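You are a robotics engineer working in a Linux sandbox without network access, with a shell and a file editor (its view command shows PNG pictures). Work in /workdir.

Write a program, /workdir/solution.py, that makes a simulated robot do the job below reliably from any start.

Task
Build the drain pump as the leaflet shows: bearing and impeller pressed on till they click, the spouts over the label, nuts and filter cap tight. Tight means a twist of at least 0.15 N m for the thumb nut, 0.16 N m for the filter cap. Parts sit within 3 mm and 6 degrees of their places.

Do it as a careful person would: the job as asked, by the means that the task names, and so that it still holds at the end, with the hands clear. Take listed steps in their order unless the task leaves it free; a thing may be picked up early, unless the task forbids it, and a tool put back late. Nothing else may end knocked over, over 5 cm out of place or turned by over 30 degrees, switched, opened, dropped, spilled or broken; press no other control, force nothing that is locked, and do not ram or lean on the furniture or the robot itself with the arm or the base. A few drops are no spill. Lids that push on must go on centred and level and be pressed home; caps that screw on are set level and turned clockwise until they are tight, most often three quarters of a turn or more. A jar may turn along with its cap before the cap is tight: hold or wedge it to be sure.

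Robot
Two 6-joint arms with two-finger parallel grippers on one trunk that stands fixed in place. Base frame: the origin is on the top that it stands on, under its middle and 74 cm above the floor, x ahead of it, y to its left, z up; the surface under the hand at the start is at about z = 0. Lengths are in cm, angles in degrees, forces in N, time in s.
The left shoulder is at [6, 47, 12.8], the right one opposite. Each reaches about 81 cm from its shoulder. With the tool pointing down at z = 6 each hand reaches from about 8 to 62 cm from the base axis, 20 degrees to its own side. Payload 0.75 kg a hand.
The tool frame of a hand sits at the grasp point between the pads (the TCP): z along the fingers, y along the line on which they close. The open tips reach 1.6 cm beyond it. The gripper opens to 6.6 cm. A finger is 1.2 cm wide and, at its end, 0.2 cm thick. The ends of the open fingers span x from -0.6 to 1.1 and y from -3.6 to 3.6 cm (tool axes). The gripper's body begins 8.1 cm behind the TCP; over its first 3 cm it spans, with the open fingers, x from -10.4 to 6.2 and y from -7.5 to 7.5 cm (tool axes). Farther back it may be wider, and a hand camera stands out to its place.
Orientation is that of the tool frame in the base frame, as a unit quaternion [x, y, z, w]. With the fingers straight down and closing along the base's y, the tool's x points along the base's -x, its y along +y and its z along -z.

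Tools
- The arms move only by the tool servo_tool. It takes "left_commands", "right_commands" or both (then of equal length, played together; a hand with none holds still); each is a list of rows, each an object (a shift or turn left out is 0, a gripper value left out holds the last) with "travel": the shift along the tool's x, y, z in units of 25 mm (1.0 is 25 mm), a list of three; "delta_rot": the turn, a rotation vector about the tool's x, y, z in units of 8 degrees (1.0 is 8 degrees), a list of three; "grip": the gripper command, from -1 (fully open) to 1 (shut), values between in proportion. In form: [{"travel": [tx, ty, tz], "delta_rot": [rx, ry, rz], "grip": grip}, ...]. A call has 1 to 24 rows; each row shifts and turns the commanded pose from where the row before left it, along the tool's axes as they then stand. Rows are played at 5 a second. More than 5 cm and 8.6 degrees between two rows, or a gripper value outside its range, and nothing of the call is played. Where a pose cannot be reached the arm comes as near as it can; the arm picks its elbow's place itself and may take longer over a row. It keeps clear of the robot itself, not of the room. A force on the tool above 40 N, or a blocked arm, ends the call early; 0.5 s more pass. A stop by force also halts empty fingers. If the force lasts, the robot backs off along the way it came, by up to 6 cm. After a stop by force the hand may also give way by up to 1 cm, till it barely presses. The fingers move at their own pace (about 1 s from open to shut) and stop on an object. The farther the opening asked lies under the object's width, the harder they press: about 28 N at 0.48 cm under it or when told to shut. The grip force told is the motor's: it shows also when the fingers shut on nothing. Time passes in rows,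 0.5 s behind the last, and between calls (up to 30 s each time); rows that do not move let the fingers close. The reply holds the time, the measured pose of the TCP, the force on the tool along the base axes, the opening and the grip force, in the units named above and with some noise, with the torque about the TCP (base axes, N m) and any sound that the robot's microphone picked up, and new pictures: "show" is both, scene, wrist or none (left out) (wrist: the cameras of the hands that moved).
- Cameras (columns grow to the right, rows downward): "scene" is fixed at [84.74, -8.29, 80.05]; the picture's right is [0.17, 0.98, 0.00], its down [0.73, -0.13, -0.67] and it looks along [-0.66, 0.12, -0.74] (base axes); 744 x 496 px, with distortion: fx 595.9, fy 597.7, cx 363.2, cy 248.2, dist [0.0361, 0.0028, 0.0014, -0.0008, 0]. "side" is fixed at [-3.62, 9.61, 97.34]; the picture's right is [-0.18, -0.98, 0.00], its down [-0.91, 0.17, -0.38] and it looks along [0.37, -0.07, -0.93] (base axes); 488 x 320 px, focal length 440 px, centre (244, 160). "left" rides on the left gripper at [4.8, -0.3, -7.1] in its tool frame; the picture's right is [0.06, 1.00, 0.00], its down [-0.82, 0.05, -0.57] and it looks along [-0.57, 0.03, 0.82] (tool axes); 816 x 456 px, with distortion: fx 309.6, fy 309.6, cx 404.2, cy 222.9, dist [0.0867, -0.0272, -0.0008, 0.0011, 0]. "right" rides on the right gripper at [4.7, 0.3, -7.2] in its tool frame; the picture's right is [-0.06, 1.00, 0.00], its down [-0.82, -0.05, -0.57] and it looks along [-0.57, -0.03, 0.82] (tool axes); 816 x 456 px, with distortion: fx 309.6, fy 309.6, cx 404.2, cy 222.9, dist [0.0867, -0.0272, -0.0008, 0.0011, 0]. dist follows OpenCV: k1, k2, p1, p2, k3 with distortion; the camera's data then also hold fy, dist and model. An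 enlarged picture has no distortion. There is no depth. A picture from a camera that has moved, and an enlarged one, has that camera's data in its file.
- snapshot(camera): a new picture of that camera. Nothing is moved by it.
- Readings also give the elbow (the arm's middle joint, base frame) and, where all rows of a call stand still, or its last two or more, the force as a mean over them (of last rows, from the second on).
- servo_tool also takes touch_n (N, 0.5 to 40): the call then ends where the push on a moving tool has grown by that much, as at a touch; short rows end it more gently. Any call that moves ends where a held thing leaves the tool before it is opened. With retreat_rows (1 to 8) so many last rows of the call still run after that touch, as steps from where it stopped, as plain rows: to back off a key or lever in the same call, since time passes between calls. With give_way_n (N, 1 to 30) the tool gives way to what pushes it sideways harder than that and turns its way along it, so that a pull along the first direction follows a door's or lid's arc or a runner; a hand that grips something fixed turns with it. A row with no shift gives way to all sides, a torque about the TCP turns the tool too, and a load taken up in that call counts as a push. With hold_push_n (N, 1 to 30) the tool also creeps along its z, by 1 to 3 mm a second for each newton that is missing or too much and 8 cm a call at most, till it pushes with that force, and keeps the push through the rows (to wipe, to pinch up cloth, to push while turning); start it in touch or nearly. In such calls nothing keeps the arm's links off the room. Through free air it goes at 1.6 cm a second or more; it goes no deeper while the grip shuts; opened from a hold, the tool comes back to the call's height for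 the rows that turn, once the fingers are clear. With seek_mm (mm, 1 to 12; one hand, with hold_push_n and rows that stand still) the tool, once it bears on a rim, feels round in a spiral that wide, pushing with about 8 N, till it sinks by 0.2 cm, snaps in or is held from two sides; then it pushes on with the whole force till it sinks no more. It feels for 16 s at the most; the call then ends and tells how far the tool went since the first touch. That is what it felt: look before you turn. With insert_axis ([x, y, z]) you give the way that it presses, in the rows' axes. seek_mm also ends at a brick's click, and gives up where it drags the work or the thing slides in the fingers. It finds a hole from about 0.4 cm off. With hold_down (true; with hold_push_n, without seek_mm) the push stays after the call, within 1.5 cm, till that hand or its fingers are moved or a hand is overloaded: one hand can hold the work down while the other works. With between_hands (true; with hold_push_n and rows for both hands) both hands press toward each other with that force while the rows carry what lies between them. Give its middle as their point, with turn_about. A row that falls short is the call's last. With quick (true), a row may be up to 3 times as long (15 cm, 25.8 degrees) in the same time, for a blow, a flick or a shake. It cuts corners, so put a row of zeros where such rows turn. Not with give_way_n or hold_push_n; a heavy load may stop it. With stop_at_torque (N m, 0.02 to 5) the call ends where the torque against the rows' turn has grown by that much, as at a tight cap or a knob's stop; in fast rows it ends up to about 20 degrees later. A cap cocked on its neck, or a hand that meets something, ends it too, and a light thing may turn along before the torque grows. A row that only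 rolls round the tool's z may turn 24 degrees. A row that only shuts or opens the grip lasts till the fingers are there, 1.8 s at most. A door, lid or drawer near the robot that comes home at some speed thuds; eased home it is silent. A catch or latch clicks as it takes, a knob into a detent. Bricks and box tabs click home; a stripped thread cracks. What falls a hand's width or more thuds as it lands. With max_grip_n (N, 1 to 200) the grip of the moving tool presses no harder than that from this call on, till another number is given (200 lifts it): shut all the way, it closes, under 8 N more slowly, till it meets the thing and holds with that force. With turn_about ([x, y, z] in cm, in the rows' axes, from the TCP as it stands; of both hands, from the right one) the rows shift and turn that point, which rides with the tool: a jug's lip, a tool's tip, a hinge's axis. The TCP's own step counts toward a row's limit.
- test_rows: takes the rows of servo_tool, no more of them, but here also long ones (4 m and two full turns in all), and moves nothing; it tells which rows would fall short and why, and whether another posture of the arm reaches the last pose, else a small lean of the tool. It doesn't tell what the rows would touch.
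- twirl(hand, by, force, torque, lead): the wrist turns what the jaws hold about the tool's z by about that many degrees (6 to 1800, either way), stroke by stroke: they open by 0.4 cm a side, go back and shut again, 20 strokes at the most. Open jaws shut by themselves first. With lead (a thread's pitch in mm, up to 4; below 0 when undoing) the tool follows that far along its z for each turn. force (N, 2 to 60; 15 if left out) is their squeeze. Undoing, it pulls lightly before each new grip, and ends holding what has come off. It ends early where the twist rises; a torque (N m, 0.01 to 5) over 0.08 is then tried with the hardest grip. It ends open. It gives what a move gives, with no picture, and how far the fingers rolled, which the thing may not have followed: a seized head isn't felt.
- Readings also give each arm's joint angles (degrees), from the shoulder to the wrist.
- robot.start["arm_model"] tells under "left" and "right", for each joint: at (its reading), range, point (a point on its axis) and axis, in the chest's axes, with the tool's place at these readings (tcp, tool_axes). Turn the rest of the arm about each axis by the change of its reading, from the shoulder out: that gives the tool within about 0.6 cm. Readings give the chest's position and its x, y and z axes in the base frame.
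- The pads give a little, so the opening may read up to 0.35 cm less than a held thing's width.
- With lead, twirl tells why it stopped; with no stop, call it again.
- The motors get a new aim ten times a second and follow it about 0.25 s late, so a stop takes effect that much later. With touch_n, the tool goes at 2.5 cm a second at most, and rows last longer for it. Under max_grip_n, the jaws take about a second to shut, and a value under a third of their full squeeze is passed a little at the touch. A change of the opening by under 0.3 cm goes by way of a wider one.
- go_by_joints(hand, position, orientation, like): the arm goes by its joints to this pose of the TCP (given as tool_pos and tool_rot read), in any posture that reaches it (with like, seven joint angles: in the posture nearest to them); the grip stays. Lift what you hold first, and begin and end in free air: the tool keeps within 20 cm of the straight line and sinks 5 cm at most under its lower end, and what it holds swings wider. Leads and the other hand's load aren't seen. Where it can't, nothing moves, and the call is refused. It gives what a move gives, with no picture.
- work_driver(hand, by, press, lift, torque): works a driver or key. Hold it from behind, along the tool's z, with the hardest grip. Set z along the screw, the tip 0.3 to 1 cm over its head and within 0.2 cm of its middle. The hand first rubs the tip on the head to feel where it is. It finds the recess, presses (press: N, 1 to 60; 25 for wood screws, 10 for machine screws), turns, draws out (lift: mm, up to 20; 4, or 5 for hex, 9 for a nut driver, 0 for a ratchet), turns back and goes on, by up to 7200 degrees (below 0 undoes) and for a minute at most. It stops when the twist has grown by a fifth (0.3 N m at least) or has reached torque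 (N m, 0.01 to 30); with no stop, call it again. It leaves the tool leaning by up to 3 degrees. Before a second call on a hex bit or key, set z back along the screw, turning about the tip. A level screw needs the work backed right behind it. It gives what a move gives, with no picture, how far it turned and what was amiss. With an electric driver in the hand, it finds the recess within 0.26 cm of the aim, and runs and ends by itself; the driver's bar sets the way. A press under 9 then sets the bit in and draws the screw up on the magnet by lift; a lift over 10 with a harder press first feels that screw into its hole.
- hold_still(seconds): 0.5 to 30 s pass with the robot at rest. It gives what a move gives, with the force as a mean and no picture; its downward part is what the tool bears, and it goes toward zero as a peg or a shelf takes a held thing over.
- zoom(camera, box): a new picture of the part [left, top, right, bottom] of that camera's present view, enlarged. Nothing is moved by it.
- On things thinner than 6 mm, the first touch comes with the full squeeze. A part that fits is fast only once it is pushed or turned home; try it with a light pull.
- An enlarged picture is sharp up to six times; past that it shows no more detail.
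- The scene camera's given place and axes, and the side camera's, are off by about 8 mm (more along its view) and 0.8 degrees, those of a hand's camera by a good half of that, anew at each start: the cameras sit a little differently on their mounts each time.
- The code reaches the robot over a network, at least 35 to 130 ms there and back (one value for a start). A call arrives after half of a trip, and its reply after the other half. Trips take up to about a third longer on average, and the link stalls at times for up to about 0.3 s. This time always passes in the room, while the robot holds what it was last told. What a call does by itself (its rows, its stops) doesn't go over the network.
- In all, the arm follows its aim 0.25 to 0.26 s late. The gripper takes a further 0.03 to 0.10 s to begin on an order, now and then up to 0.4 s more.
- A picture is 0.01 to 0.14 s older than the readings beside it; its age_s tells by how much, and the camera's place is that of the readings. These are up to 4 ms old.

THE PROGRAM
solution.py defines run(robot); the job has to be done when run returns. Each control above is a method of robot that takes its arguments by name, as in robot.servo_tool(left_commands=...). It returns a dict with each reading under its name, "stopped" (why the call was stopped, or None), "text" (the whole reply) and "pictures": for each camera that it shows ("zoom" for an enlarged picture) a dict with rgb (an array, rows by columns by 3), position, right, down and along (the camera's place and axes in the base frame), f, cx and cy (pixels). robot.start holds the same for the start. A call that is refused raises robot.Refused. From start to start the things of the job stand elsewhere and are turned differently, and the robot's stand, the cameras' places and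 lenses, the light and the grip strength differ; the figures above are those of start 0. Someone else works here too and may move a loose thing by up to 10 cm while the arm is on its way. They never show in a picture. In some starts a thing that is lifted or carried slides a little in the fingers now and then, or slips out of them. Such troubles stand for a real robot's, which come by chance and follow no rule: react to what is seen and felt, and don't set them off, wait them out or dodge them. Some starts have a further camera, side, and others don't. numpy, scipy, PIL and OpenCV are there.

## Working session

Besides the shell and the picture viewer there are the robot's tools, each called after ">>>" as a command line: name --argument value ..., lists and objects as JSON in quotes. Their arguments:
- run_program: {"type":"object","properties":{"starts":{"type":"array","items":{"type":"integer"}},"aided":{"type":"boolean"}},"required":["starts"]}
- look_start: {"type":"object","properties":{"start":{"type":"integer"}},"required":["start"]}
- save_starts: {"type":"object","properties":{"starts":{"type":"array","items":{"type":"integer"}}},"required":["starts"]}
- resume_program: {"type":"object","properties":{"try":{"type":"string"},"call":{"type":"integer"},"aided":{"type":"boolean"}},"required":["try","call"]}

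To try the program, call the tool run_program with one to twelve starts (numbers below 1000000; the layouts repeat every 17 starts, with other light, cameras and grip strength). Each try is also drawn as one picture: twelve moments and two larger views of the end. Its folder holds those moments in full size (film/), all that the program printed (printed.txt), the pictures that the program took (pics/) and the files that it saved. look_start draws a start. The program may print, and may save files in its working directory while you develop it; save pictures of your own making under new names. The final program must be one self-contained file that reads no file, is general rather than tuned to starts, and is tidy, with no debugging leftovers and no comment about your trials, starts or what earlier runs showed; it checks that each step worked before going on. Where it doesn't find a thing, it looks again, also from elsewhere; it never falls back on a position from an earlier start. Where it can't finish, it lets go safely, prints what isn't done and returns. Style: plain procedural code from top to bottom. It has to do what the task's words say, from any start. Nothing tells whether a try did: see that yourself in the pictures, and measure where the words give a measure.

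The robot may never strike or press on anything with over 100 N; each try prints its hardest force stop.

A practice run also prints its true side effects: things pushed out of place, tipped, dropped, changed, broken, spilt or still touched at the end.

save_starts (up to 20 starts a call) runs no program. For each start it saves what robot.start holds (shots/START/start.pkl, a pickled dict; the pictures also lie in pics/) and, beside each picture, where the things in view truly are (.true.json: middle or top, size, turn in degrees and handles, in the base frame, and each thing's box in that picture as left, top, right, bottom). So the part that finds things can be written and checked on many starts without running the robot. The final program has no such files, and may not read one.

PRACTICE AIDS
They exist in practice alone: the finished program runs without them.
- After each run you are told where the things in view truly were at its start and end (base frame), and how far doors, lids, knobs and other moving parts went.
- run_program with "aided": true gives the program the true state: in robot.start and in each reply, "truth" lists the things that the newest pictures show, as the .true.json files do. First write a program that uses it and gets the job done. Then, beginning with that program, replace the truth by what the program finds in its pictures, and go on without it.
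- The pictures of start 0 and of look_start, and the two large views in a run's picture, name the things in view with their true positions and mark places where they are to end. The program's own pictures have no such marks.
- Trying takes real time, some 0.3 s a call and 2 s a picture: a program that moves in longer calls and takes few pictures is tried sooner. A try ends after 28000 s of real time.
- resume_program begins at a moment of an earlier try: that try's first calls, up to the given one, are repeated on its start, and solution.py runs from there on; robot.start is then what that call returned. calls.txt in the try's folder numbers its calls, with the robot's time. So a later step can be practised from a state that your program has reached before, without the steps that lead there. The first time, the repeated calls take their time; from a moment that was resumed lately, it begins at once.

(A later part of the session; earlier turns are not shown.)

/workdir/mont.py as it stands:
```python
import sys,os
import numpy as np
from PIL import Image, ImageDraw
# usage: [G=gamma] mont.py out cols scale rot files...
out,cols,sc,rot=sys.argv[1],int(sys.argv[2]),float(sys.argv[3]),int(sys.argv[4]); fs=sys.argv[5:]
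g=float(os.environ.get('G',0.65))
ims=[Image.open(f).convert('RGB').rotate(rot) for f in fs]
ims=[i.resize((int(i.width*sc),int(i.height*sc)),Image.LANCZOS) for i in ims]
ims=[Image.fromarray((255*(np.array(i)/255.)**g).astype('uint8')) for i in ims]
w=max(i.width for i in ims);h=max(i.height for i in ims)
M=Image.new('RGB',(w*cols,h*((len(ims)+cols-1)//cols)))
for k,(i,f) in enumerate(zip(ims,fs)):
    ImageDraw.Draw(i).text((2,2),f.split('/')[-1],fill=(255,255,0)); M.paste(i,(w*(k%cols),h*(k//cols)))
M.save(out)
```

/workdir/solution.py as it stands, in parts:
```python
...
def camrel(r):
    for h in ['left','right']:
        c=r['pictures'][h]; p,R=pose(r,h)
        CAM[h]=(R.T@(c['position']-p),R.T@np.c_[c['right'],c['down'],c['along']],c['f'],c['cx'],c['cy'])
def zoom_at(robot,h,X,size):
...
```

View /workdir/pics/m.png

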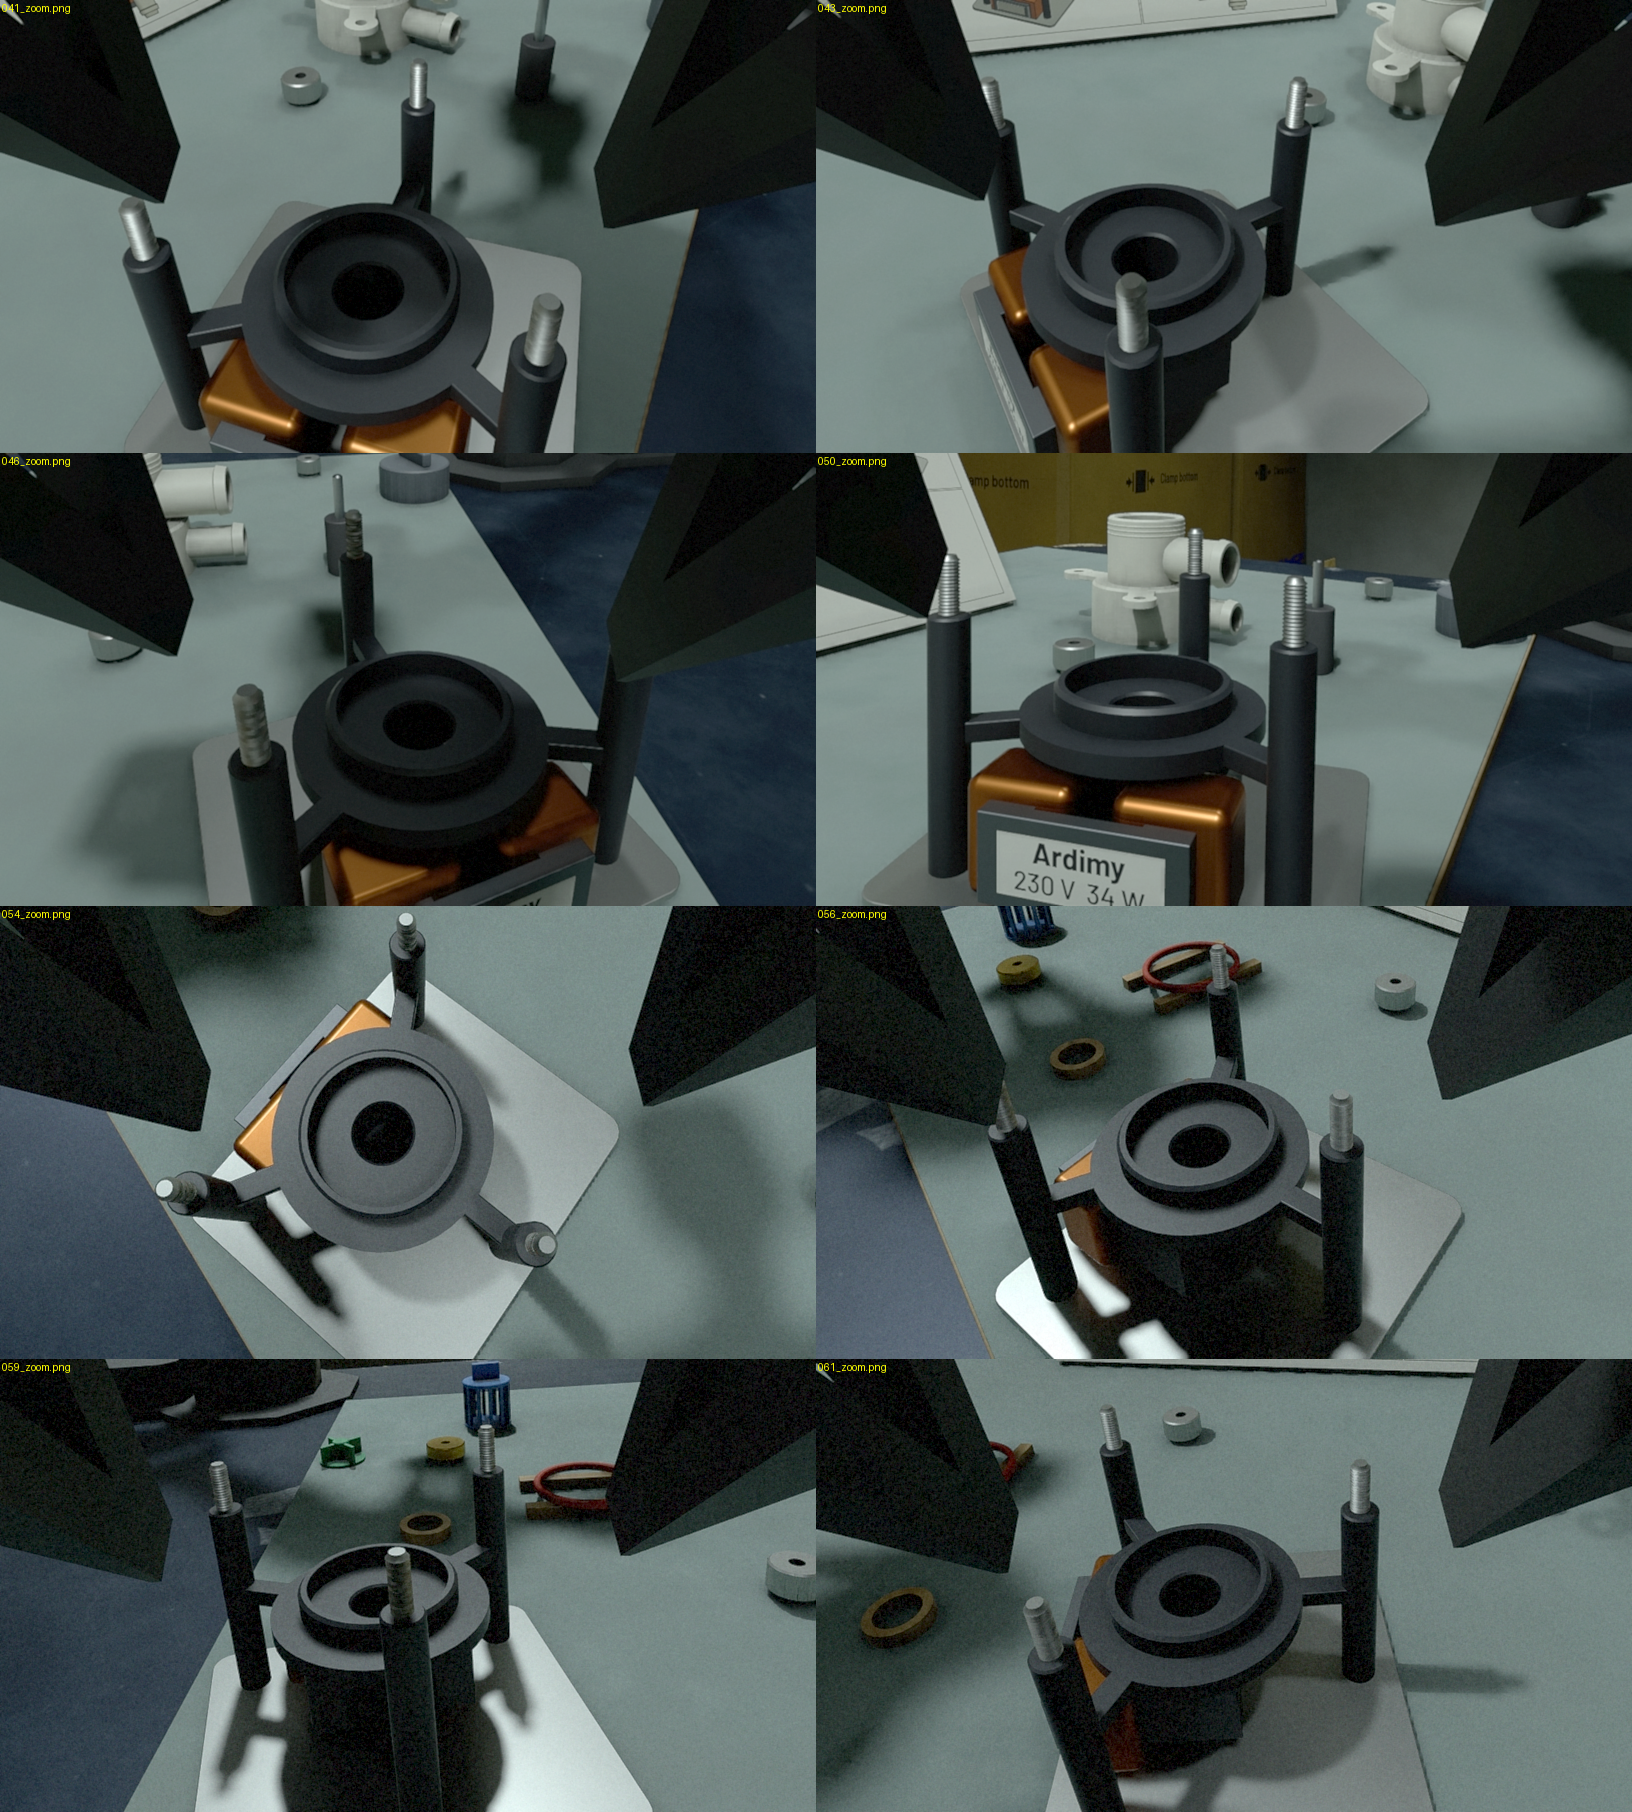

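View /workdir/pics/m2.png

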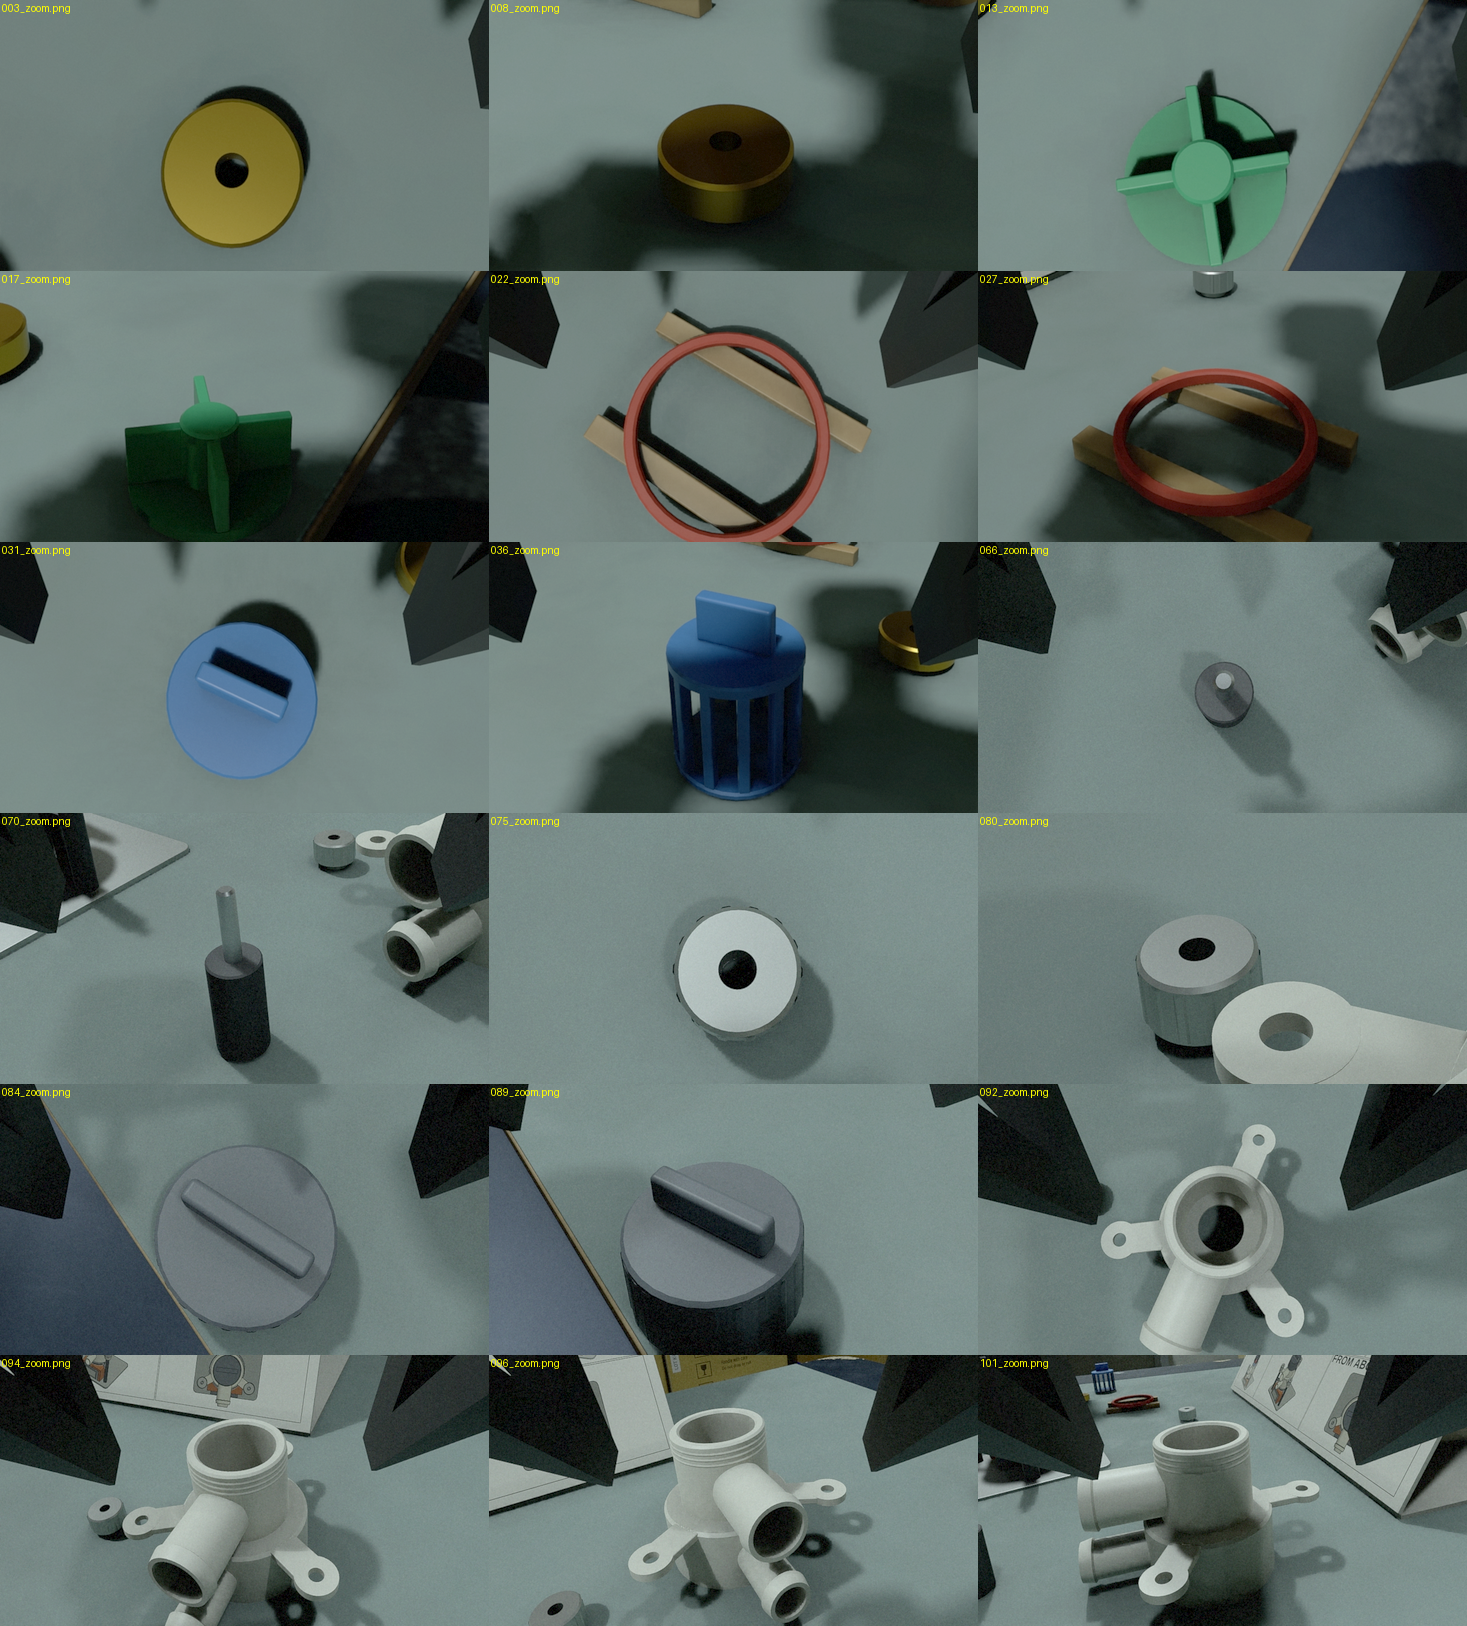

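```bash
cd /workdir
cat > src/a_head.py <<'EOF'
"""Builds the drain pump: rotor, bearing, impeller, seal ring, housing, thumb nuts, filter and cap.

Every part is located by fitting a 3-D model of its edges to the pictures. Lengths are in cm, angles in degrees;
a pose is a 4 x 4 matrix.
"""
import cv2
import numpy as np
from scipy.ndimage import gaussian_filter1d
from scipy.spatial import ConvexHull
from scipy.spatial.transform import Rotation

UP = np.array([0.0, 0.0, 1.0])


# ---------------------------------------------------------------- poses

def shift(x=0.0, y=0.0, z=0.0):
    pose = np.eye(4)
    pose[:3, 3] = x, y, z
    return pose


def turn(axis, degrees):
    pose = np.eye(4)
    direction = np.eye(3)['xyz'.index(axis)] if isinstance(axis, str) else unit(axis)
    pose[:3, :3] = Rotation.from_rotvec(direction * np.radians(degrees)).as_matrix()
    return pose


def unit(vector):
    return np.asarray(vector, float) / (np.linalg.norm(vector, axis=-1, keepdims=True) + 1e-12)


def inverse(pose):
    result = np.eye(4)
    result[:3, :3] = pose[:3, :3].T
    result[:3, 3] = -pose[:3, :3].T @ pose[:3, 3]
    return result


def apply(pose, points):
    return np.asarray(points, float) @ pose[:3, :3].T + pose[:3, 3]


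def nudged(pose, step):
    """The pose shifted by step[:3] and turned about its own origin by the rotation vector step[3:] (radians)."""
    result = pose.copy()
    result[:3, :3] = Rotation.from_rotvec(step[3:]).as_matrix() @ pose[:3, :3]
    result[:3, 3] += step[:3]
    return result


def step_between(start, end):
    return np.r_[end[:3, 3] - start[:3, 3], Rotation.from_matrix(end[:3, :3] @ start[:3, :3].T).as_rotvec()]


def cross_matrix(v):
    return np.array([[0, -v[2], v[1]], [v[2], 0, -v[0]], [-v[1], v[0], 0.0]])


def wrapped(angle, period=360.0):
    return (angle + period / 2) % period - period / 2


def angle_between(a, b):
    return np.degrees(np.arctan2(np.linalg.norm(np.cross(a, b)), np.dot(a, b)))


def heading(vector):
    return np.degrees(np.arctan2(vector[1], vector[0]))


def tilt(pose):
    return angle_between(pose[:3, 2], UP)


def swung(pose, old, new):
    """The pose turned about its origin by the least rotation that takes the direction old to new."""
    return nudged(pose, np.r_[0, 0, 0, unit(np.cross(old, new)) * np.radians(angle_between(old, new))])


def spread(across, height, lean, spin):
    """Covariance of a pose from its standard deviations in cm and degrees."""
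    return np.diag(np.r_[across, across, height, np.radians([lean, lean, spin])] ** 2)


EOF
cat > src/b_geom.py <<'EOF'
# ---------------------------------------------------------------- solids and their visible edges

def lathe(profile, place=np.eye(4), smooth=()):
    """A turned solid; the profile runs through (radius, height) with the material on its left."""
    return {'profile': np.array(profile, float), 'place': place, 'smooth': smooth}


def block(corners, place=np.eye(4), drawn=True):
    """The convex solid spanned by the corners, with its planes and its sharp edges."""
    points = apply(place, corners)
    hull = ConvexHull(points)
    edges = []
    for face, neighbours in enumerate(hull.neighbors):
        for other in neighbours:
            if drawn and other > face and hull.equations[face, :3] @ hull.equations[other, :3] < 0.85:
                edges.append(sorted(set(hull.simplices[face]) & set(hull.simplices[other])))
    return {'planes': np.unique(hull.equations.round(6), axis=0), 'edges': [points[edge] for edge in sorted(edges)]}


def box(xs, ys, zs, place=np.eye(4), drawn=True):
    return block([(x, y, z) for x in xs for y in ys for z in zs], place, drawn)


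def fractions(length, spacing, least=1):
    count = max(least, int(round(length / spacing)))
    return (np.arange(count) + 0.5) / count


def make_model(solids, spacing):
    """Collects the solids and samples points and tangents along their sharp edges."""
    points, tangents = [np.zeros((0, 3))], [np.zeros((0, 3))]
    for solid in solids:
        for a, b in solid.get('edges', ()):
            along = fractions(np.linalg.norm(b - a), spacing)[:, None]
            points.append(a + along * (b - a))
            tangents.append(np.tile(unit(b - a), (len(along), 1)))
        for index, (radius, height) in enumerate(solid.get('profile', ())):
            closing = index > 0 and np.allclose(solid['profile'][0], (radius, height))
            if radius > 0 and index not in solid['smooth'] and not closing:
                angle = 2 * np.pi * fractions(2 * np.pi * radius, spacing, 12)
                cos, sin, zero = np.cos(angle), np.sin(angle), np.zeros(len(angle))
                points.append(apply(solid['place'], np.c_[radius * cos, radius * sin, zero + height]))
                tangents.append(np.c_[-sin, cos, zero] @ solid['place'][:3, :3].T)
    return {'solids': solids, 'spacing': spacing, 'points': np.vstack(points), 'tangents': np.vstack(tangents)}


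def hides(model, eye, points):
    """Which of the points (in the model's frame) the model hides from the eye."""
    hidden = np.zeros(len(points), bool)
    reach = np.linalg.norm(eye - points, axis=1, keepdims=True)
    rays = (eye - points) / reach
    with np.errstate(divide='ignore', invalid='ignore'):
        for solid in model['solids']:
            if 'planes' in solid:
                normals, offsets = solid['planes'][:, :3], solid['planes'][:, 3]
                rate = rays @ normals.T + 1e-12
                crossing = -(points @ normals.T + offsets + 0.004) / rate
                enter = np.where(rate < 0, crossing, 0).max(axis=1, initial=0)
                hidden |= enter < np.minimum(np.where(rate > 0, crossing, np.inf).min(axis=1), reach[:, 0])
                continue
            p, d = apply(inverse(solid['place']), points), rays @ solid['place'][:3, :3]
            (r0, z0), (dr, dz) = solid['profile'][:-1].T, np.diff(solid['profile'], axis=0).T
            flat = np.abs(dz) < 1e-6
            slope = dr / np.where(flat, 1, dz)
            radius, growth = r0 + slope * (p[:, 2:] - z0), slope * d[:, 2:]
            a = d[:, :1] ** 2 + d[:, 1:2] ** 2 - growth ** 2
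            b = p[:, :1] * d[:, :1] + p[:, 1:2] * d[:, 1:2] - radius * growth
            root = np.sqrt(b * b - a * (p[:, :1] ** 2 + p[:, 1:2] ** 2 - radius ** 2))
            for sign in (-1, 1):
                t = np.where(flat, (z0 - p[:, 2:]) / d[:, 2:], (-b + sign * root) / a)
                r = np.hypot(p[:, :1] + t * d[:, :1], p[:, 1:2] + t * d[:, 1:2])
                along = np.where(flat, (r - r0) / dr, (p[:, 2:] + t * d[:, 2:] - z0) / dz)
                hidden |= ((t > 0.02) & (t < reach) & (along >= 0) & (along <= 1)).any(axis=1)
    return hidden


def outlines(model, eye):
    """Points and tangents where the turned surfaces curve out of sight."""
    points, tangents = [np.zeros((0, 3))], [np.zeros((0, 3))]
    for solid in model['solids']:
        if 'profile' not in solid:
            continue
        x, y, z = apply(inverse(solid['place']), eye)
        for (r0, z0), (r1, z1) in zip(solid['profile'][:-1], solid['profile'][1:]):
            if z1 - z0 < 0.15 or max(r0, r1) == 0:
                continue
            cosine = (r0 + (r1 - r0) / (z1 - z0) * (z - z0)) / max(np.hypot(x, y), 1e-6)
            for sign in (-1, 1) if abs(cosine) < 0.95 else ():
                angle = np.arctan2(y, x) + sign * np.arccos(cosine)
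                a, b = apply(solid['place'], [(r * np.cos(angle), r * np.sin(angle), h) for r, h in ((r0, z0), (r1, z1))])
                along = fractions(z1 - z0, model['spacing'])[:, None]
                points.append(a + along * (b - a))
                tangents.append(np.tile(unit(b - a), (len(along), 1)))
    return np.vstack(points), np.vstack(tangents)


def visible_edges(model, pose, view, screens=(), margin=3):
    """The model's edge points and tangents (its own frame) that the view shows past the screening (model, pose) pairs."""
    eye = apply(inverse(pose), view['pose'][:3, 3])
    points, tangents = (np.vstack(pair) for pair in zip((model['points'], model['tangents']), outlines(model, eye)))
    keep = np.abs((unit(eye - points) * tangents).sum(axis=1)) < 0.97
    if margin is not None:
        keep &= in_view(view, apply(pose, points), margin)
    points, tangents = points[keep], tangents[keep]
    for screen, place in [(model, pose), *screens]:
        keep = ~hides(screen, apply(inverse(place), view['pose'][:3, 3]), apply(inverse(place) @ pose, points))
        points, tangents = points[keep], tangents[keep]
    return points, tangents


EOF
cat > src/d_fit.py <<'EOF'
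# ---------------------------------------------------------------- fitting models to pictures

def camera_pose(picture):
    pose = shift(*picture['position'])
    pose[:3, :3] = Rotation.from_matrix(np.c_[picture['right'], picture['down'], picture['along']]).as_matrix()
    return pose


def make_view(picture):
    """An undistorted picture with its camera's data and the level of its grain."""
    image = np.asarray(picture['rgb'], np.float32)
    f, centre = float(picture['f']), np.array([picture['cx'], picture['cy']], float) - 0.5
    if picture.get('dist') is not None:
        lens = np.array([[f, 0, centre[0]], [0, picture.get('fy', f), centre[1]], [0, 0, 1]])
        plain = np.array([[f, 0, centre[0]], [0, f, centre[1]], [0, 0, 1]])
        maps = cv2.initUndistortRectifyMap(lens, np.asarray(picture['dist'], float), None, plain, image.shape[1::-1],
                                           cv2.CV_32FC1)
        image = cv2.remap(image, *maps, cv2.INTER_LINEAR, borderMode=cv2.BORDER_REPLICATE)
    soft = cv2.GaussianBlur(image, (0, 0), 1.0)
    grain = np.percentile(np.linalg.norm(soft[:, 2:] - soft[:, :-2], axis=2)[::3, ::3], 50) / 2
    return {'image': image, 'pose': camera_pose(picture), 'f': f, 'centre': centre, 'grain': max(grain, 0.3),
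            'size': np.array(image.shape[1::-1]), 'fields': {}, 'screens': []}


def project(view, points):
    local = apply(inverse(view['pose']), points)
    return view['centre'] + view['f'] * local[..., :2] / np.maximum(local[..., 2:], 0.1)


def in_view(view, points, margin=0):
    pixels = project(view, points)
    return ((pixels >= margin) & (pixels <= view['size'] - 1 - margin)).all(axis=-1)


def sight_line(view, pixel):
    return view['pose'][:3, :3] @ unit(np.r_[(np.asarray(pixel) - view['centre']) / view['f'], 1])


def at_height(view, pixel, height):
    eye, ray = view['pose'][:3, 3], sight_line(view, pixel)
    return eye + ray * (height - eye[2]) / min(ray[2], -1e-3)


def edge_pixels(view, pose, points, tangents):
    """Pixels and unit normals of edge points."""
    pixels = project(view, apply(pose, points))
    along = unit(project(view, apply(pose, points + 0.01 * tangents)) - pixels)
    return pixels, np.c_[-along[:, 1], along[:, 0]]


def sample(image, pixels):
    pixels = pixels.astype(np.float32)
    return cv2.remap(image, pixels[..., 0], pixels[..., 1], cv2.INTER_LINEAR, borderMode=cv2.BORDER_REPLICATE)


def edges_across(view, pixels, normals, reach):
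    """Offsets along the normals and weights of the clearest edges within reach of each pixel."""
    offsets = np.arange(-reach - 3, reach + 4)
    line = pixels[:, None] + offsets[None, :, None] * normals[:, None]
    side = np.c_[normals[:, 1], -normals[:, 0]][:, None]
    strips = [sample(view['image'], line + k * side) for k in (-3, -1.5, 0, 1.5, 3)]
    across = np.linalg.norm(gaussian_filter1d(sum(strips) / 5, 1.0, axis=1, order=1), axis=2)
    along = np.linalg.norm(gaussian_filter1d((strips[3] + strips[4] - strips[0] - strips[1]) / 9, 1.0, axis=1), axis=2)
    left, mid, right = across[:, 2:-4], across[:, 3:-3], across[:, 4:-2]
    clear = np.maximum(mid - 1.5 * along[:, 3:-3] - 0.6 * view['grain'], 0) * ((mid > left) & (mid >= right))
    best = np.argsort(-clear, axis=1)[:, :5]
    left, mid, right, clear = (np.take_along_axis(v, best, axis=1) for v in (left, mid, right, clear))
    places = best - reach + np.clip(0.5 * (left - right) / np.minimum(left - 2 * mid + right, -1e-6), -0.5, 0.5)
    return places, clear / (clear + 1.2 * view['grain'])


def edge_jacobian(view, pose, points, normals):
    """How far each edge point moves along its normal (pixels) for a step of the pose."""
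    world = apply(pose, points)
    local = apply(inverse(view['pose']), world)
    slope = np.c_[normals, -(normals * local[:, :2]).sum(axis=1) / local[:, 2]] * view['f'] / local[:, 2:]
    slope = slope @ view['pose'][:3, :3].T
    return np.c_[slope, np.cross(world - pose[:3, 3], slope)]


def refine(model, pose, prior, covariance, view, screens=(), reaches=(12, 6, 3)):
    """Pulls the model's edges onto those of the picture; gives the pose, its information matrix and the share matched."""
    stiffness = np.linalg.inv(covariance)
    fit = {'pose': pose, 'information': np.zeros((6, 6)), 'score': 0.0, 'count': 0}
    for reach in reaches:
        points, tangents = visible_edges(model, pose, view, [*view['screens'], *screens])
        if len(points) < 12:
            return fit
        pixels, normals = edge_pixels(view, pose, points, tangents)
        places, weights = edges_across(view, pixels, normals, reach)
        jacobian = edge_jacobian(view, pose, points, normals)
        away, step = step_between(prior, pose), np.zeros(6)
        for sigma in np.geomspace(reach / 2.2, max(reach / 8, 0.7), 12):
            misses = places - (jacobian @ step)[:, None]
            pull = weights * np.exp(-0.5 * (misses / sigma) ** 2)
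            total = pull.sum(axis=1)
            trust = total / (total + 0.15) * min(1.0, 60 / len(points)) / sigma ** 2
            information = jacobian.T @ (jacobian * trust[:, None])
            wanted = (pull * places).sum(axis=1) / (total + 1e-9)
            step = np.linalg.solve(information + stiffness, jacobian.T @ (trust * wanted) - stiffness @ away)
        pose = nudged(pose, step)
        matched = (weights * np.exp(-0.5 * ((places - (jacobian @ step)[:, None]) / 1.2) ** 2)).max(axis=1)
        fit = {'pose': pose, 'information': information, 'score': matched.mean(), 'count': len(points)}
    return fit


def edge_field(view, scale):
    """Edge directions (as doubled angles) of the reduced picture, each with a strength between 0 and 1."""
    if scale not in view['fields']:
        image = cv2.resize(view['image'], None, fx=1 / scale, fy=1 / scale, interpolation=cv2.INTER_AREA)
        image = cv2.GaussianBlur(image, (0, 0), 0.8)
        gx, gy = (cv2.Scharr(image, cv2.CV_32F, *order) / 32 for order in ((1, 0), (0, 1)))
        power = (gx * gx + gy * gy).sum(axis=2)
        floor = (2.2 * view['grain'] / scale ** 0.5) ** 2 + (0.025 * image.mean(axis=2)) ** 2
        weight = 1 / (power + floor + 0.5 * cv2.GaussianBlur(power, (0, 0), 2.5))
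        view['fields'][scale] = np.dstack([(gx * gx - gy * gy).sum(axis=2) * weight,
                                           2 * (gx * gy).sum(axis=2) * weight]).astype(np.float32)
    return view['fields'][scale]


def direction_maps(view, scale):
    """For each of twelve directions, how well the edge at each pixel of the reduced picture agrees with it."""
    if ('maps', scale) not in view['fields']:
        field = edge_field(view, scale)
        strength = np.linalg.norm(field, axis=2)
        maps = []
        for angle in np.arange(12) * np.pi / 6:
            agreement = np.maximum(field @ np.float32([np.cos(angle), np.sin(angle)]), 0) / (strength + 1e-6)
            maps.append(cv2.GaussianBlur(strength * (agreement ** 4 - 0.15), (0, 0), 0.7))
        view['fields']['maps', scale] = np.stack(maps)
    return view['fields']['maps', scale]


def slide_scores(view, pixels, normals, scale, low, high):
    """How well the edge points match when slid by each offset from low to high (pixels of the reduced picture)."""
    maps = direction_maps(view, scale)
    cells = np.round((pixels + 0.5) / scale - 0.5).astype(int)
    bins = np.round(np.arctan2(normals[:, 1], normals[:, 0]) * 12 / np.pi).astype(int) % 12
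    entries = np.unique(np.c_[cells, bins], axis=0)
    entries = entries[np.linspace(0, len(entries) - 1, min(len(entries), 300)).astype(int)]
    scores = np.zeros((high[1] - low[1] + 1, high[0] - low[0] + 1), np.float32)
    for x, y, direction in entries:
        x0, y0 = max(x + low[0], 0), max(y + low[1], 0)
        patch = maps[direction, y0:max(y + high[1] + 1, 0), x0:max(x + high[0] + 1, 0)]
        scores[y0 - y - low[1]:, x0 - x - low[0]:][:patch.shape[0], :patch.shape[1]] += patch
    return scores / max(len(entries), 1)


def peaks(scores, count, apart):
    """The best local maxima as (value, (column, row))."""
    rows, columns = np.nonzero(scores >= cv2.dilate(scores, np.ones((2 * apart + 1,) * 2, np.uint8)))
    order = np.argsort(-scores[rows, columns])[:count]
    return [(float(scores[rows[k], columns[k]]), np.array([columns[k], rows[k]])) for k in order]


def search(model, guesses, covariance, view, slack, screens=(), keep=4):
    """The best fit of the model among the guessed poses, each slid across the picture by up to slack (cm)."""
    eye = view['pose'][:3, 3]
    middle, extent = model['points'].mean(axis=0), np.ptp(model['points'], axis=0)[:2].mean()
    per_cm = view['f'] / np.linalg.norm(apply(guesses[0], middle) - eye)
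    scale = int(np.clip(round(per_cm * extent ** 0.5 / 32), 1, 8))
    reach = int(np.ceil(slack * per_cm / scale))
    found = []
    for guess in guesses:
        screening = [*view['screens'], *screens] if slack < 1 else screens
        points, tangents = visible_edges(model, guess, view, screening, -reach * scale // 2)
        if len(points) < 12:
            continue
        scores = slide_scores(view, *edge_pixels(view, guess, points, tangents), scale, (-reach, -reach), (reach, reach))
        centre = apply(guess, middle)
        for value, cell in peaks(scores, 2, 2):
            sideways = cross_matrix(sight_line(view, project(view, centre) + (cell - reach) * scale))
            gain = covariance[:3, :3] @ sideways.T @ np.linalg.pinv(sideways @ covariance[:3, :3] @ sideways.T, 1e-6)
            found.append((value, shift(*gain @ sideways @ (eye - centre)) @ guess))
    found.sort(key=lambda entry: -entry[0])
    fits = [refine(model, pose, pose, covariance, view, screens, (2 * scale + 4, scale + 4, 4, 3)) for _, pose in found[:keep]]
    nothing = {'pose': guesses[0], 'information': np.zeros((6, 6)), 'score': 0.0, 'count': 0}
    return max(fits, key=lambda fit: fit['score'] * fit['count'] / (fit['count'] + 30), default=nothing)


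EOF
cat > pmodels.py <<'EOF'
# parametrised models for dimension estimation
D0={
'motor':dict(pw=6.6,pb=7.3,pf=-4.5,pt=0.3,pc=1.0,R=5.8,pr=0.6,ph=7.7,sr=0.3,fr=3.3,ft=4.5,fb=4.0,so=2.45,si=2.15,st=5.2,sc=0.1,br=1.0,aw=0.35,cx=3.0,cy=-3.4,ct=3.3,lx=2.3,ly=-4.1,ly2=-3.6,lt=2.9,lb=0.7,mx=1.8,mt=2.55,mb=1.05),
'rotor':dict(r=0.95,h=3.7,sr=0.3,c=0.06,tc=0.08,H=6.2),
'bearing':dict(r=1.375,h=1.2,c=0.08,hr=0.32,z=0.3),
'impeller':dict(r=1.7,t=0.2,hr=0.6,H=1.6,c=0.06,vw=0.12,vh=1.45,vr=1.68),
'ring':dict(ro=3.1,ri=2.55,h=0.5,c=0.13,cz=0.13),
'housing':dict(r=3.3,h=3.2,c=0.3,nr=2.4,ni=2.0,H=7.6,nc=0.1,R=5.8,er=0.8,eh=0.35,e0=2.8,e1=3.2,ew=0.65,z1=4.9,r1=1.4,i1=1.15,l1=6.0,z2=1.4,r2=1.0,i2=0.75,l2=6.8,b1=1.5,b2=1.1),
'nut':dict(r=1.07,H=1.6,c=0.1,hr=0.32,z=0.4,r0=0.7),
'filter':dict(r=1.9,h=3.8,t=3.45,H=5.2,tw=1.1,tt=0.3,br=1.8,bh=0.25),
'cap':dict(r=2.85,h=2.7,c=0.15,H=3.9,tw=2.2,tt=0.4),
}
def rounded(x0,x1,y0,y1,r):
    return [(cx+r*np.cos(a),cy+r*np.sin(a)) for k,(cx,cy) in enumerate([(x1-r,y1-r),(x0+r,y1-r),(x0+r,y0+r),(x1-r,y0+r)]) for a in np.radians(90*k+np.arange(0,91,22.5))]
def build(name,d):
    from types import SimpleNamespace as N
    d=N(**d)
    if name=='motor':
        S=[block([(x,y,z) for x,y in rounded(-d.pw,d.pw,d.pf,d.pb,d.pc) for z in (0,d.pt)]),
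           lathe([(0,d.fb),(d.fr,d.fb),(d.fr,d.ft),(d.so,d.ft),(d.so,d.st-d.sc),(d.so-d.sc,d.st),(d.si,d.st),(d.si,d.ft),(d.br,d.ft),(d.br,d.fb+.01),(0,d.fb+.01)],smooth=(9,)),
           box((-2.2,2.2),(-2,2),(d.pt,d.fb),drawn=False),
           box((-d.cx,d.cx),(d.cy,-1),(d.pt,d.ct),drawn=False),
           box((-d.lx,d.lx),(d.ly,d.ly2),(d.lb,d.lt)),box((-d.mx,d.mx),(d.ly-0.01,d.ly+.2),(d.mb,d.mt))]
        for a in (0,120,240):
            S.append(lathe([(d.pr,d.pt),(d.pr,d.ph),(d.sr,d.ph),(d.sr,9.2),(d.sr-.1,9.3),(0,9.3)],turn('z',a)@shift(y=d.R),smooth=(3,)))
            S.append(box((-d.aw,d.aw),(d.fr-.1,d.R-.4),(d.fb,d.ft-.005),turn('z',a)))
        return make_model(S,0.25)
    if name=='rotor': return make_model([lathe([(0,0),(d.r,0),(d.r,d.h-d.c),(d.r-d.c,d.h),(d.sr,d.h),(d.sr,d.H-d.tc),(d.sr-d.tc,d.H),(0,d.H)],smooth=(5,))],0.1)
    if name=='bearing': return make_model([lathe([(d.hr,0),(0.95,0),(0.95,d.z),(d.r,d.z),(d.r,d.h-d.c),(d.r-d.c,d.h),(d.hr,d.h),(d.hr,0)])],0.08)
    if name=='impeller': return make_model([lathe([(0,0),(d.r,0),(d.r,d.t),(d.hr,d.t),(d.hr,d.H-d.c),(d.hr-d.c,d.H),(0,d.H)])]+[box((0.4,d.vr),(-d.vw,d.vw),(d.t,d.vh),turn('z',a)) for a in (0,90,180,270)],0.1)
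    if name=='ring': return make_model([lathe([(d.ri+d.c,0),(d.ro-d.c,0),(d.ro,d.cz),(d.ro,d.h-d.cz),(d.ro-d.c,d.h),(d.ri+d.c,d.h),(d.ri,d.h-d.cz),(d.ri,d.cz),(d.ri+d.c,0)])],0.2)
    if name=='housing':
        S=[lathe([(0,0),(d.r,0),(d.r,d.h-d.c),(d.r-d.c,d.h),(d.nr,d.h),(d.nr,d.H-d.nc),(d.nr-d.nc,d.H),(d.ni,d.H),(d.ni,d.h),(0,d.h)],smooth=(8,))]
        for a in (0,120,240):
            S.append(lathe([(d.eh,d.e0),(d.er,d.e0),(d.er,d.e1),(d.eh,d.e1),(d.eh,d.e0)],turn('z',a)@shift(y=d.R)))
            S.append(box((-d.ew,d.ew),(2.7,d.R-.45),(d.e0-.01,d.e1+.01),turn('z',a)))
        for z,r,i,l,b in ((d.z1,d.r1,d.i1,d.l1,d.b1),(d.z2,d.r2,d.i2,d.l2,d.b2)):
            S.append(lathe([(r,2.2),(r,l-.7),(b,l-.6),(r,l),(i,l),(i,2.2)],shift(z=z)@turn('x',90),smooth=(0,1,5)))
        return make_model(S,0.2)
    if name=='nut': return make_model([lathe([(d.hr,0),(d.r0,0),(d.r0,d.z),(d.r,d.z),(d.r,d.H-d.c),(d.r-d.c,d.H),(d.hr,d.H),(d.hr,0)])],0.07)
    if name=='filter': return make_model([lathe([(0,0),(d.br,0),(d.br,d.bh),(d.br,d.t),(d.r,d.t),(d.r,d.h),(0,d.h)]),box((-d.tw,d.tw),(-d.tt,d.tt),(d.h,d.H))],0.12)
    if name=='cap': return make_model([lathe([(0,0),(d.r,0),(d.r,d.h-d.c),(d.r-d.c,d.h),(0,d.h)]),box((-d.tw,d.tw),(-d.tt,d.tt),(d.h,d.H))],0.15)
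EOF
cat > dev.py <<'EOF'
import pickle,sys,time,glob,os,json
from PIL import Image, ImageDraw
for _f in ['src/a_head.py','src/b_geom.py','src/d_fit.py','pmodels.py']: exec(open(_f).read())
np.set_printoptions(precision=2,suppress=True,linewidth=200)
NAMES={'pump motor':'motor','magnet rotor':'rotor','brass bearing':'bearing','impeller':'impeller','seal ring':'ring','pump housing':'housing','thumb nut':'nut','fluff filter':'filter','filter cap':'cap'}
def truth_pose(t):
    n=NAMES[t['name']]; off={'motor':-1.4,'housing':0.1}.get(n,0)
    return shift(t['centre'][0],t['centre'][1],t['foot_top_z'][0] if t['tilt']<2 else t['centre'][2]-t['size'][2]/2)@turn('z',t['yaw'])@shift(y=off)
def overlay(view,items,text='',gamma=0.65,screens=()):
    im=np.ascontiguousarray((255*(np.clip(view['image'],0,255)/255)**gamma).astype('uint8'))
    for k,(m,p) in enumerate(items):
        pts,tg=visible_edges(m,p,view,[*view['screens'],*screens,*[it for j,it in enumerate(items) if j!=k and it[0] is not m]])
        for x,y in project(view,apply(p,pts)): cv2.circle(im,(int(round(x*8)),int(round(y*8))),7,[(255,0,255),(0,255,255),(255,255,0),(255,80,0)][k%4],-1,cv2.LINE_AA,3)
    im=Image.fromarray(im)
    ImageDraw.Draw(im).text((3,3),text,fill=(255,255,0),font_size=16)
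    return im
def sheet(ims,out,cols=2,sc=1):
    ims=[i.resize((int(i.width*sc),int(i.height*sc)),Image.LANCZOS) for i in ims]
    w=max(i.width for i in ims);h=max(i.height for i in ims)
    M=Image.new('RGB',(w*cols,h*((len(ims)+cols-1)//cols)))
    for k,i in enumerate(ims): M.paste(i,(w*(k%cols),h*(k//cols)))
    M.save(out)
EOF
cat > t1.py <<'EOF'
exec(open('dev.py').read())
L=pickle.load(open('runs/004_start7/log.pkl','rb'))
T={t['name']:t for t in json.load(open('shots/7/pics/000_scene.true.json'))['things']}
ims=[]
for name,h,S,z in L:
    if name!='pump motor': continue
    v=make_view(z['pictures']['zoom']); n=NAMES[name]; m=build(n,D0[n]); p=truth_pose(T[name])
    t=time.time(); f=search(m,[p],spread(2,1,4,4),v,3)
    print(n,h,v['grain'],f['score'],f['count'],step_between(p,f['pose'])*[1,1,1,57.3,57.3,57.3],time.time()-t)
    ims.append(overlay(v,[(m,f['pose'])]).rotate(180))
sheet(ims[:6],'pics/m.png',2,0.9)
EOF
python3 t1.py
```

```text
motor left 0.39470136 0.358203945665851 875 [ 0.18  0.92 -0.35  1.12  2.36  2.24] 0.16910743713378906
motor left 0.4100542 0.2889374137764891 937 [ 0.35  1.38 -0.3  -0.84  0.48  0.13] 0.15708279609680176
motor left 0.39390194 0.2567134437379323 859 [-0.04  0.44 -0.11  1.24  1.98  1.46] 0.17610979080200195
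motor left 0.44922185 0.30444944262446116 890 [ 1.75  0.86  0.   -1.14  0.88  0.52] 0.15555405616760254
motor right 1.0473394 0.3213028189085243 813 [-0.28 -0.43 -0.14 -0.35  0.02  2.16] 0.17035579681396484
motor right 1.000108 0.2614120930378937 856 [-0.07 -0.45 -0.62 -0.7   0.76  4.09] 0.17267632484436035
motor right 1.0116656 0.3204925493311768 735 [-0.49 -0.79 -0.3   1.74 -1.44  2.44] 0.15641021728515625
motor right 0.9783771 0.29439471266927597 811 [ 0.54 -0.15 -0.32 -2.77 -2.25  0.56] 0.181657075881958
```

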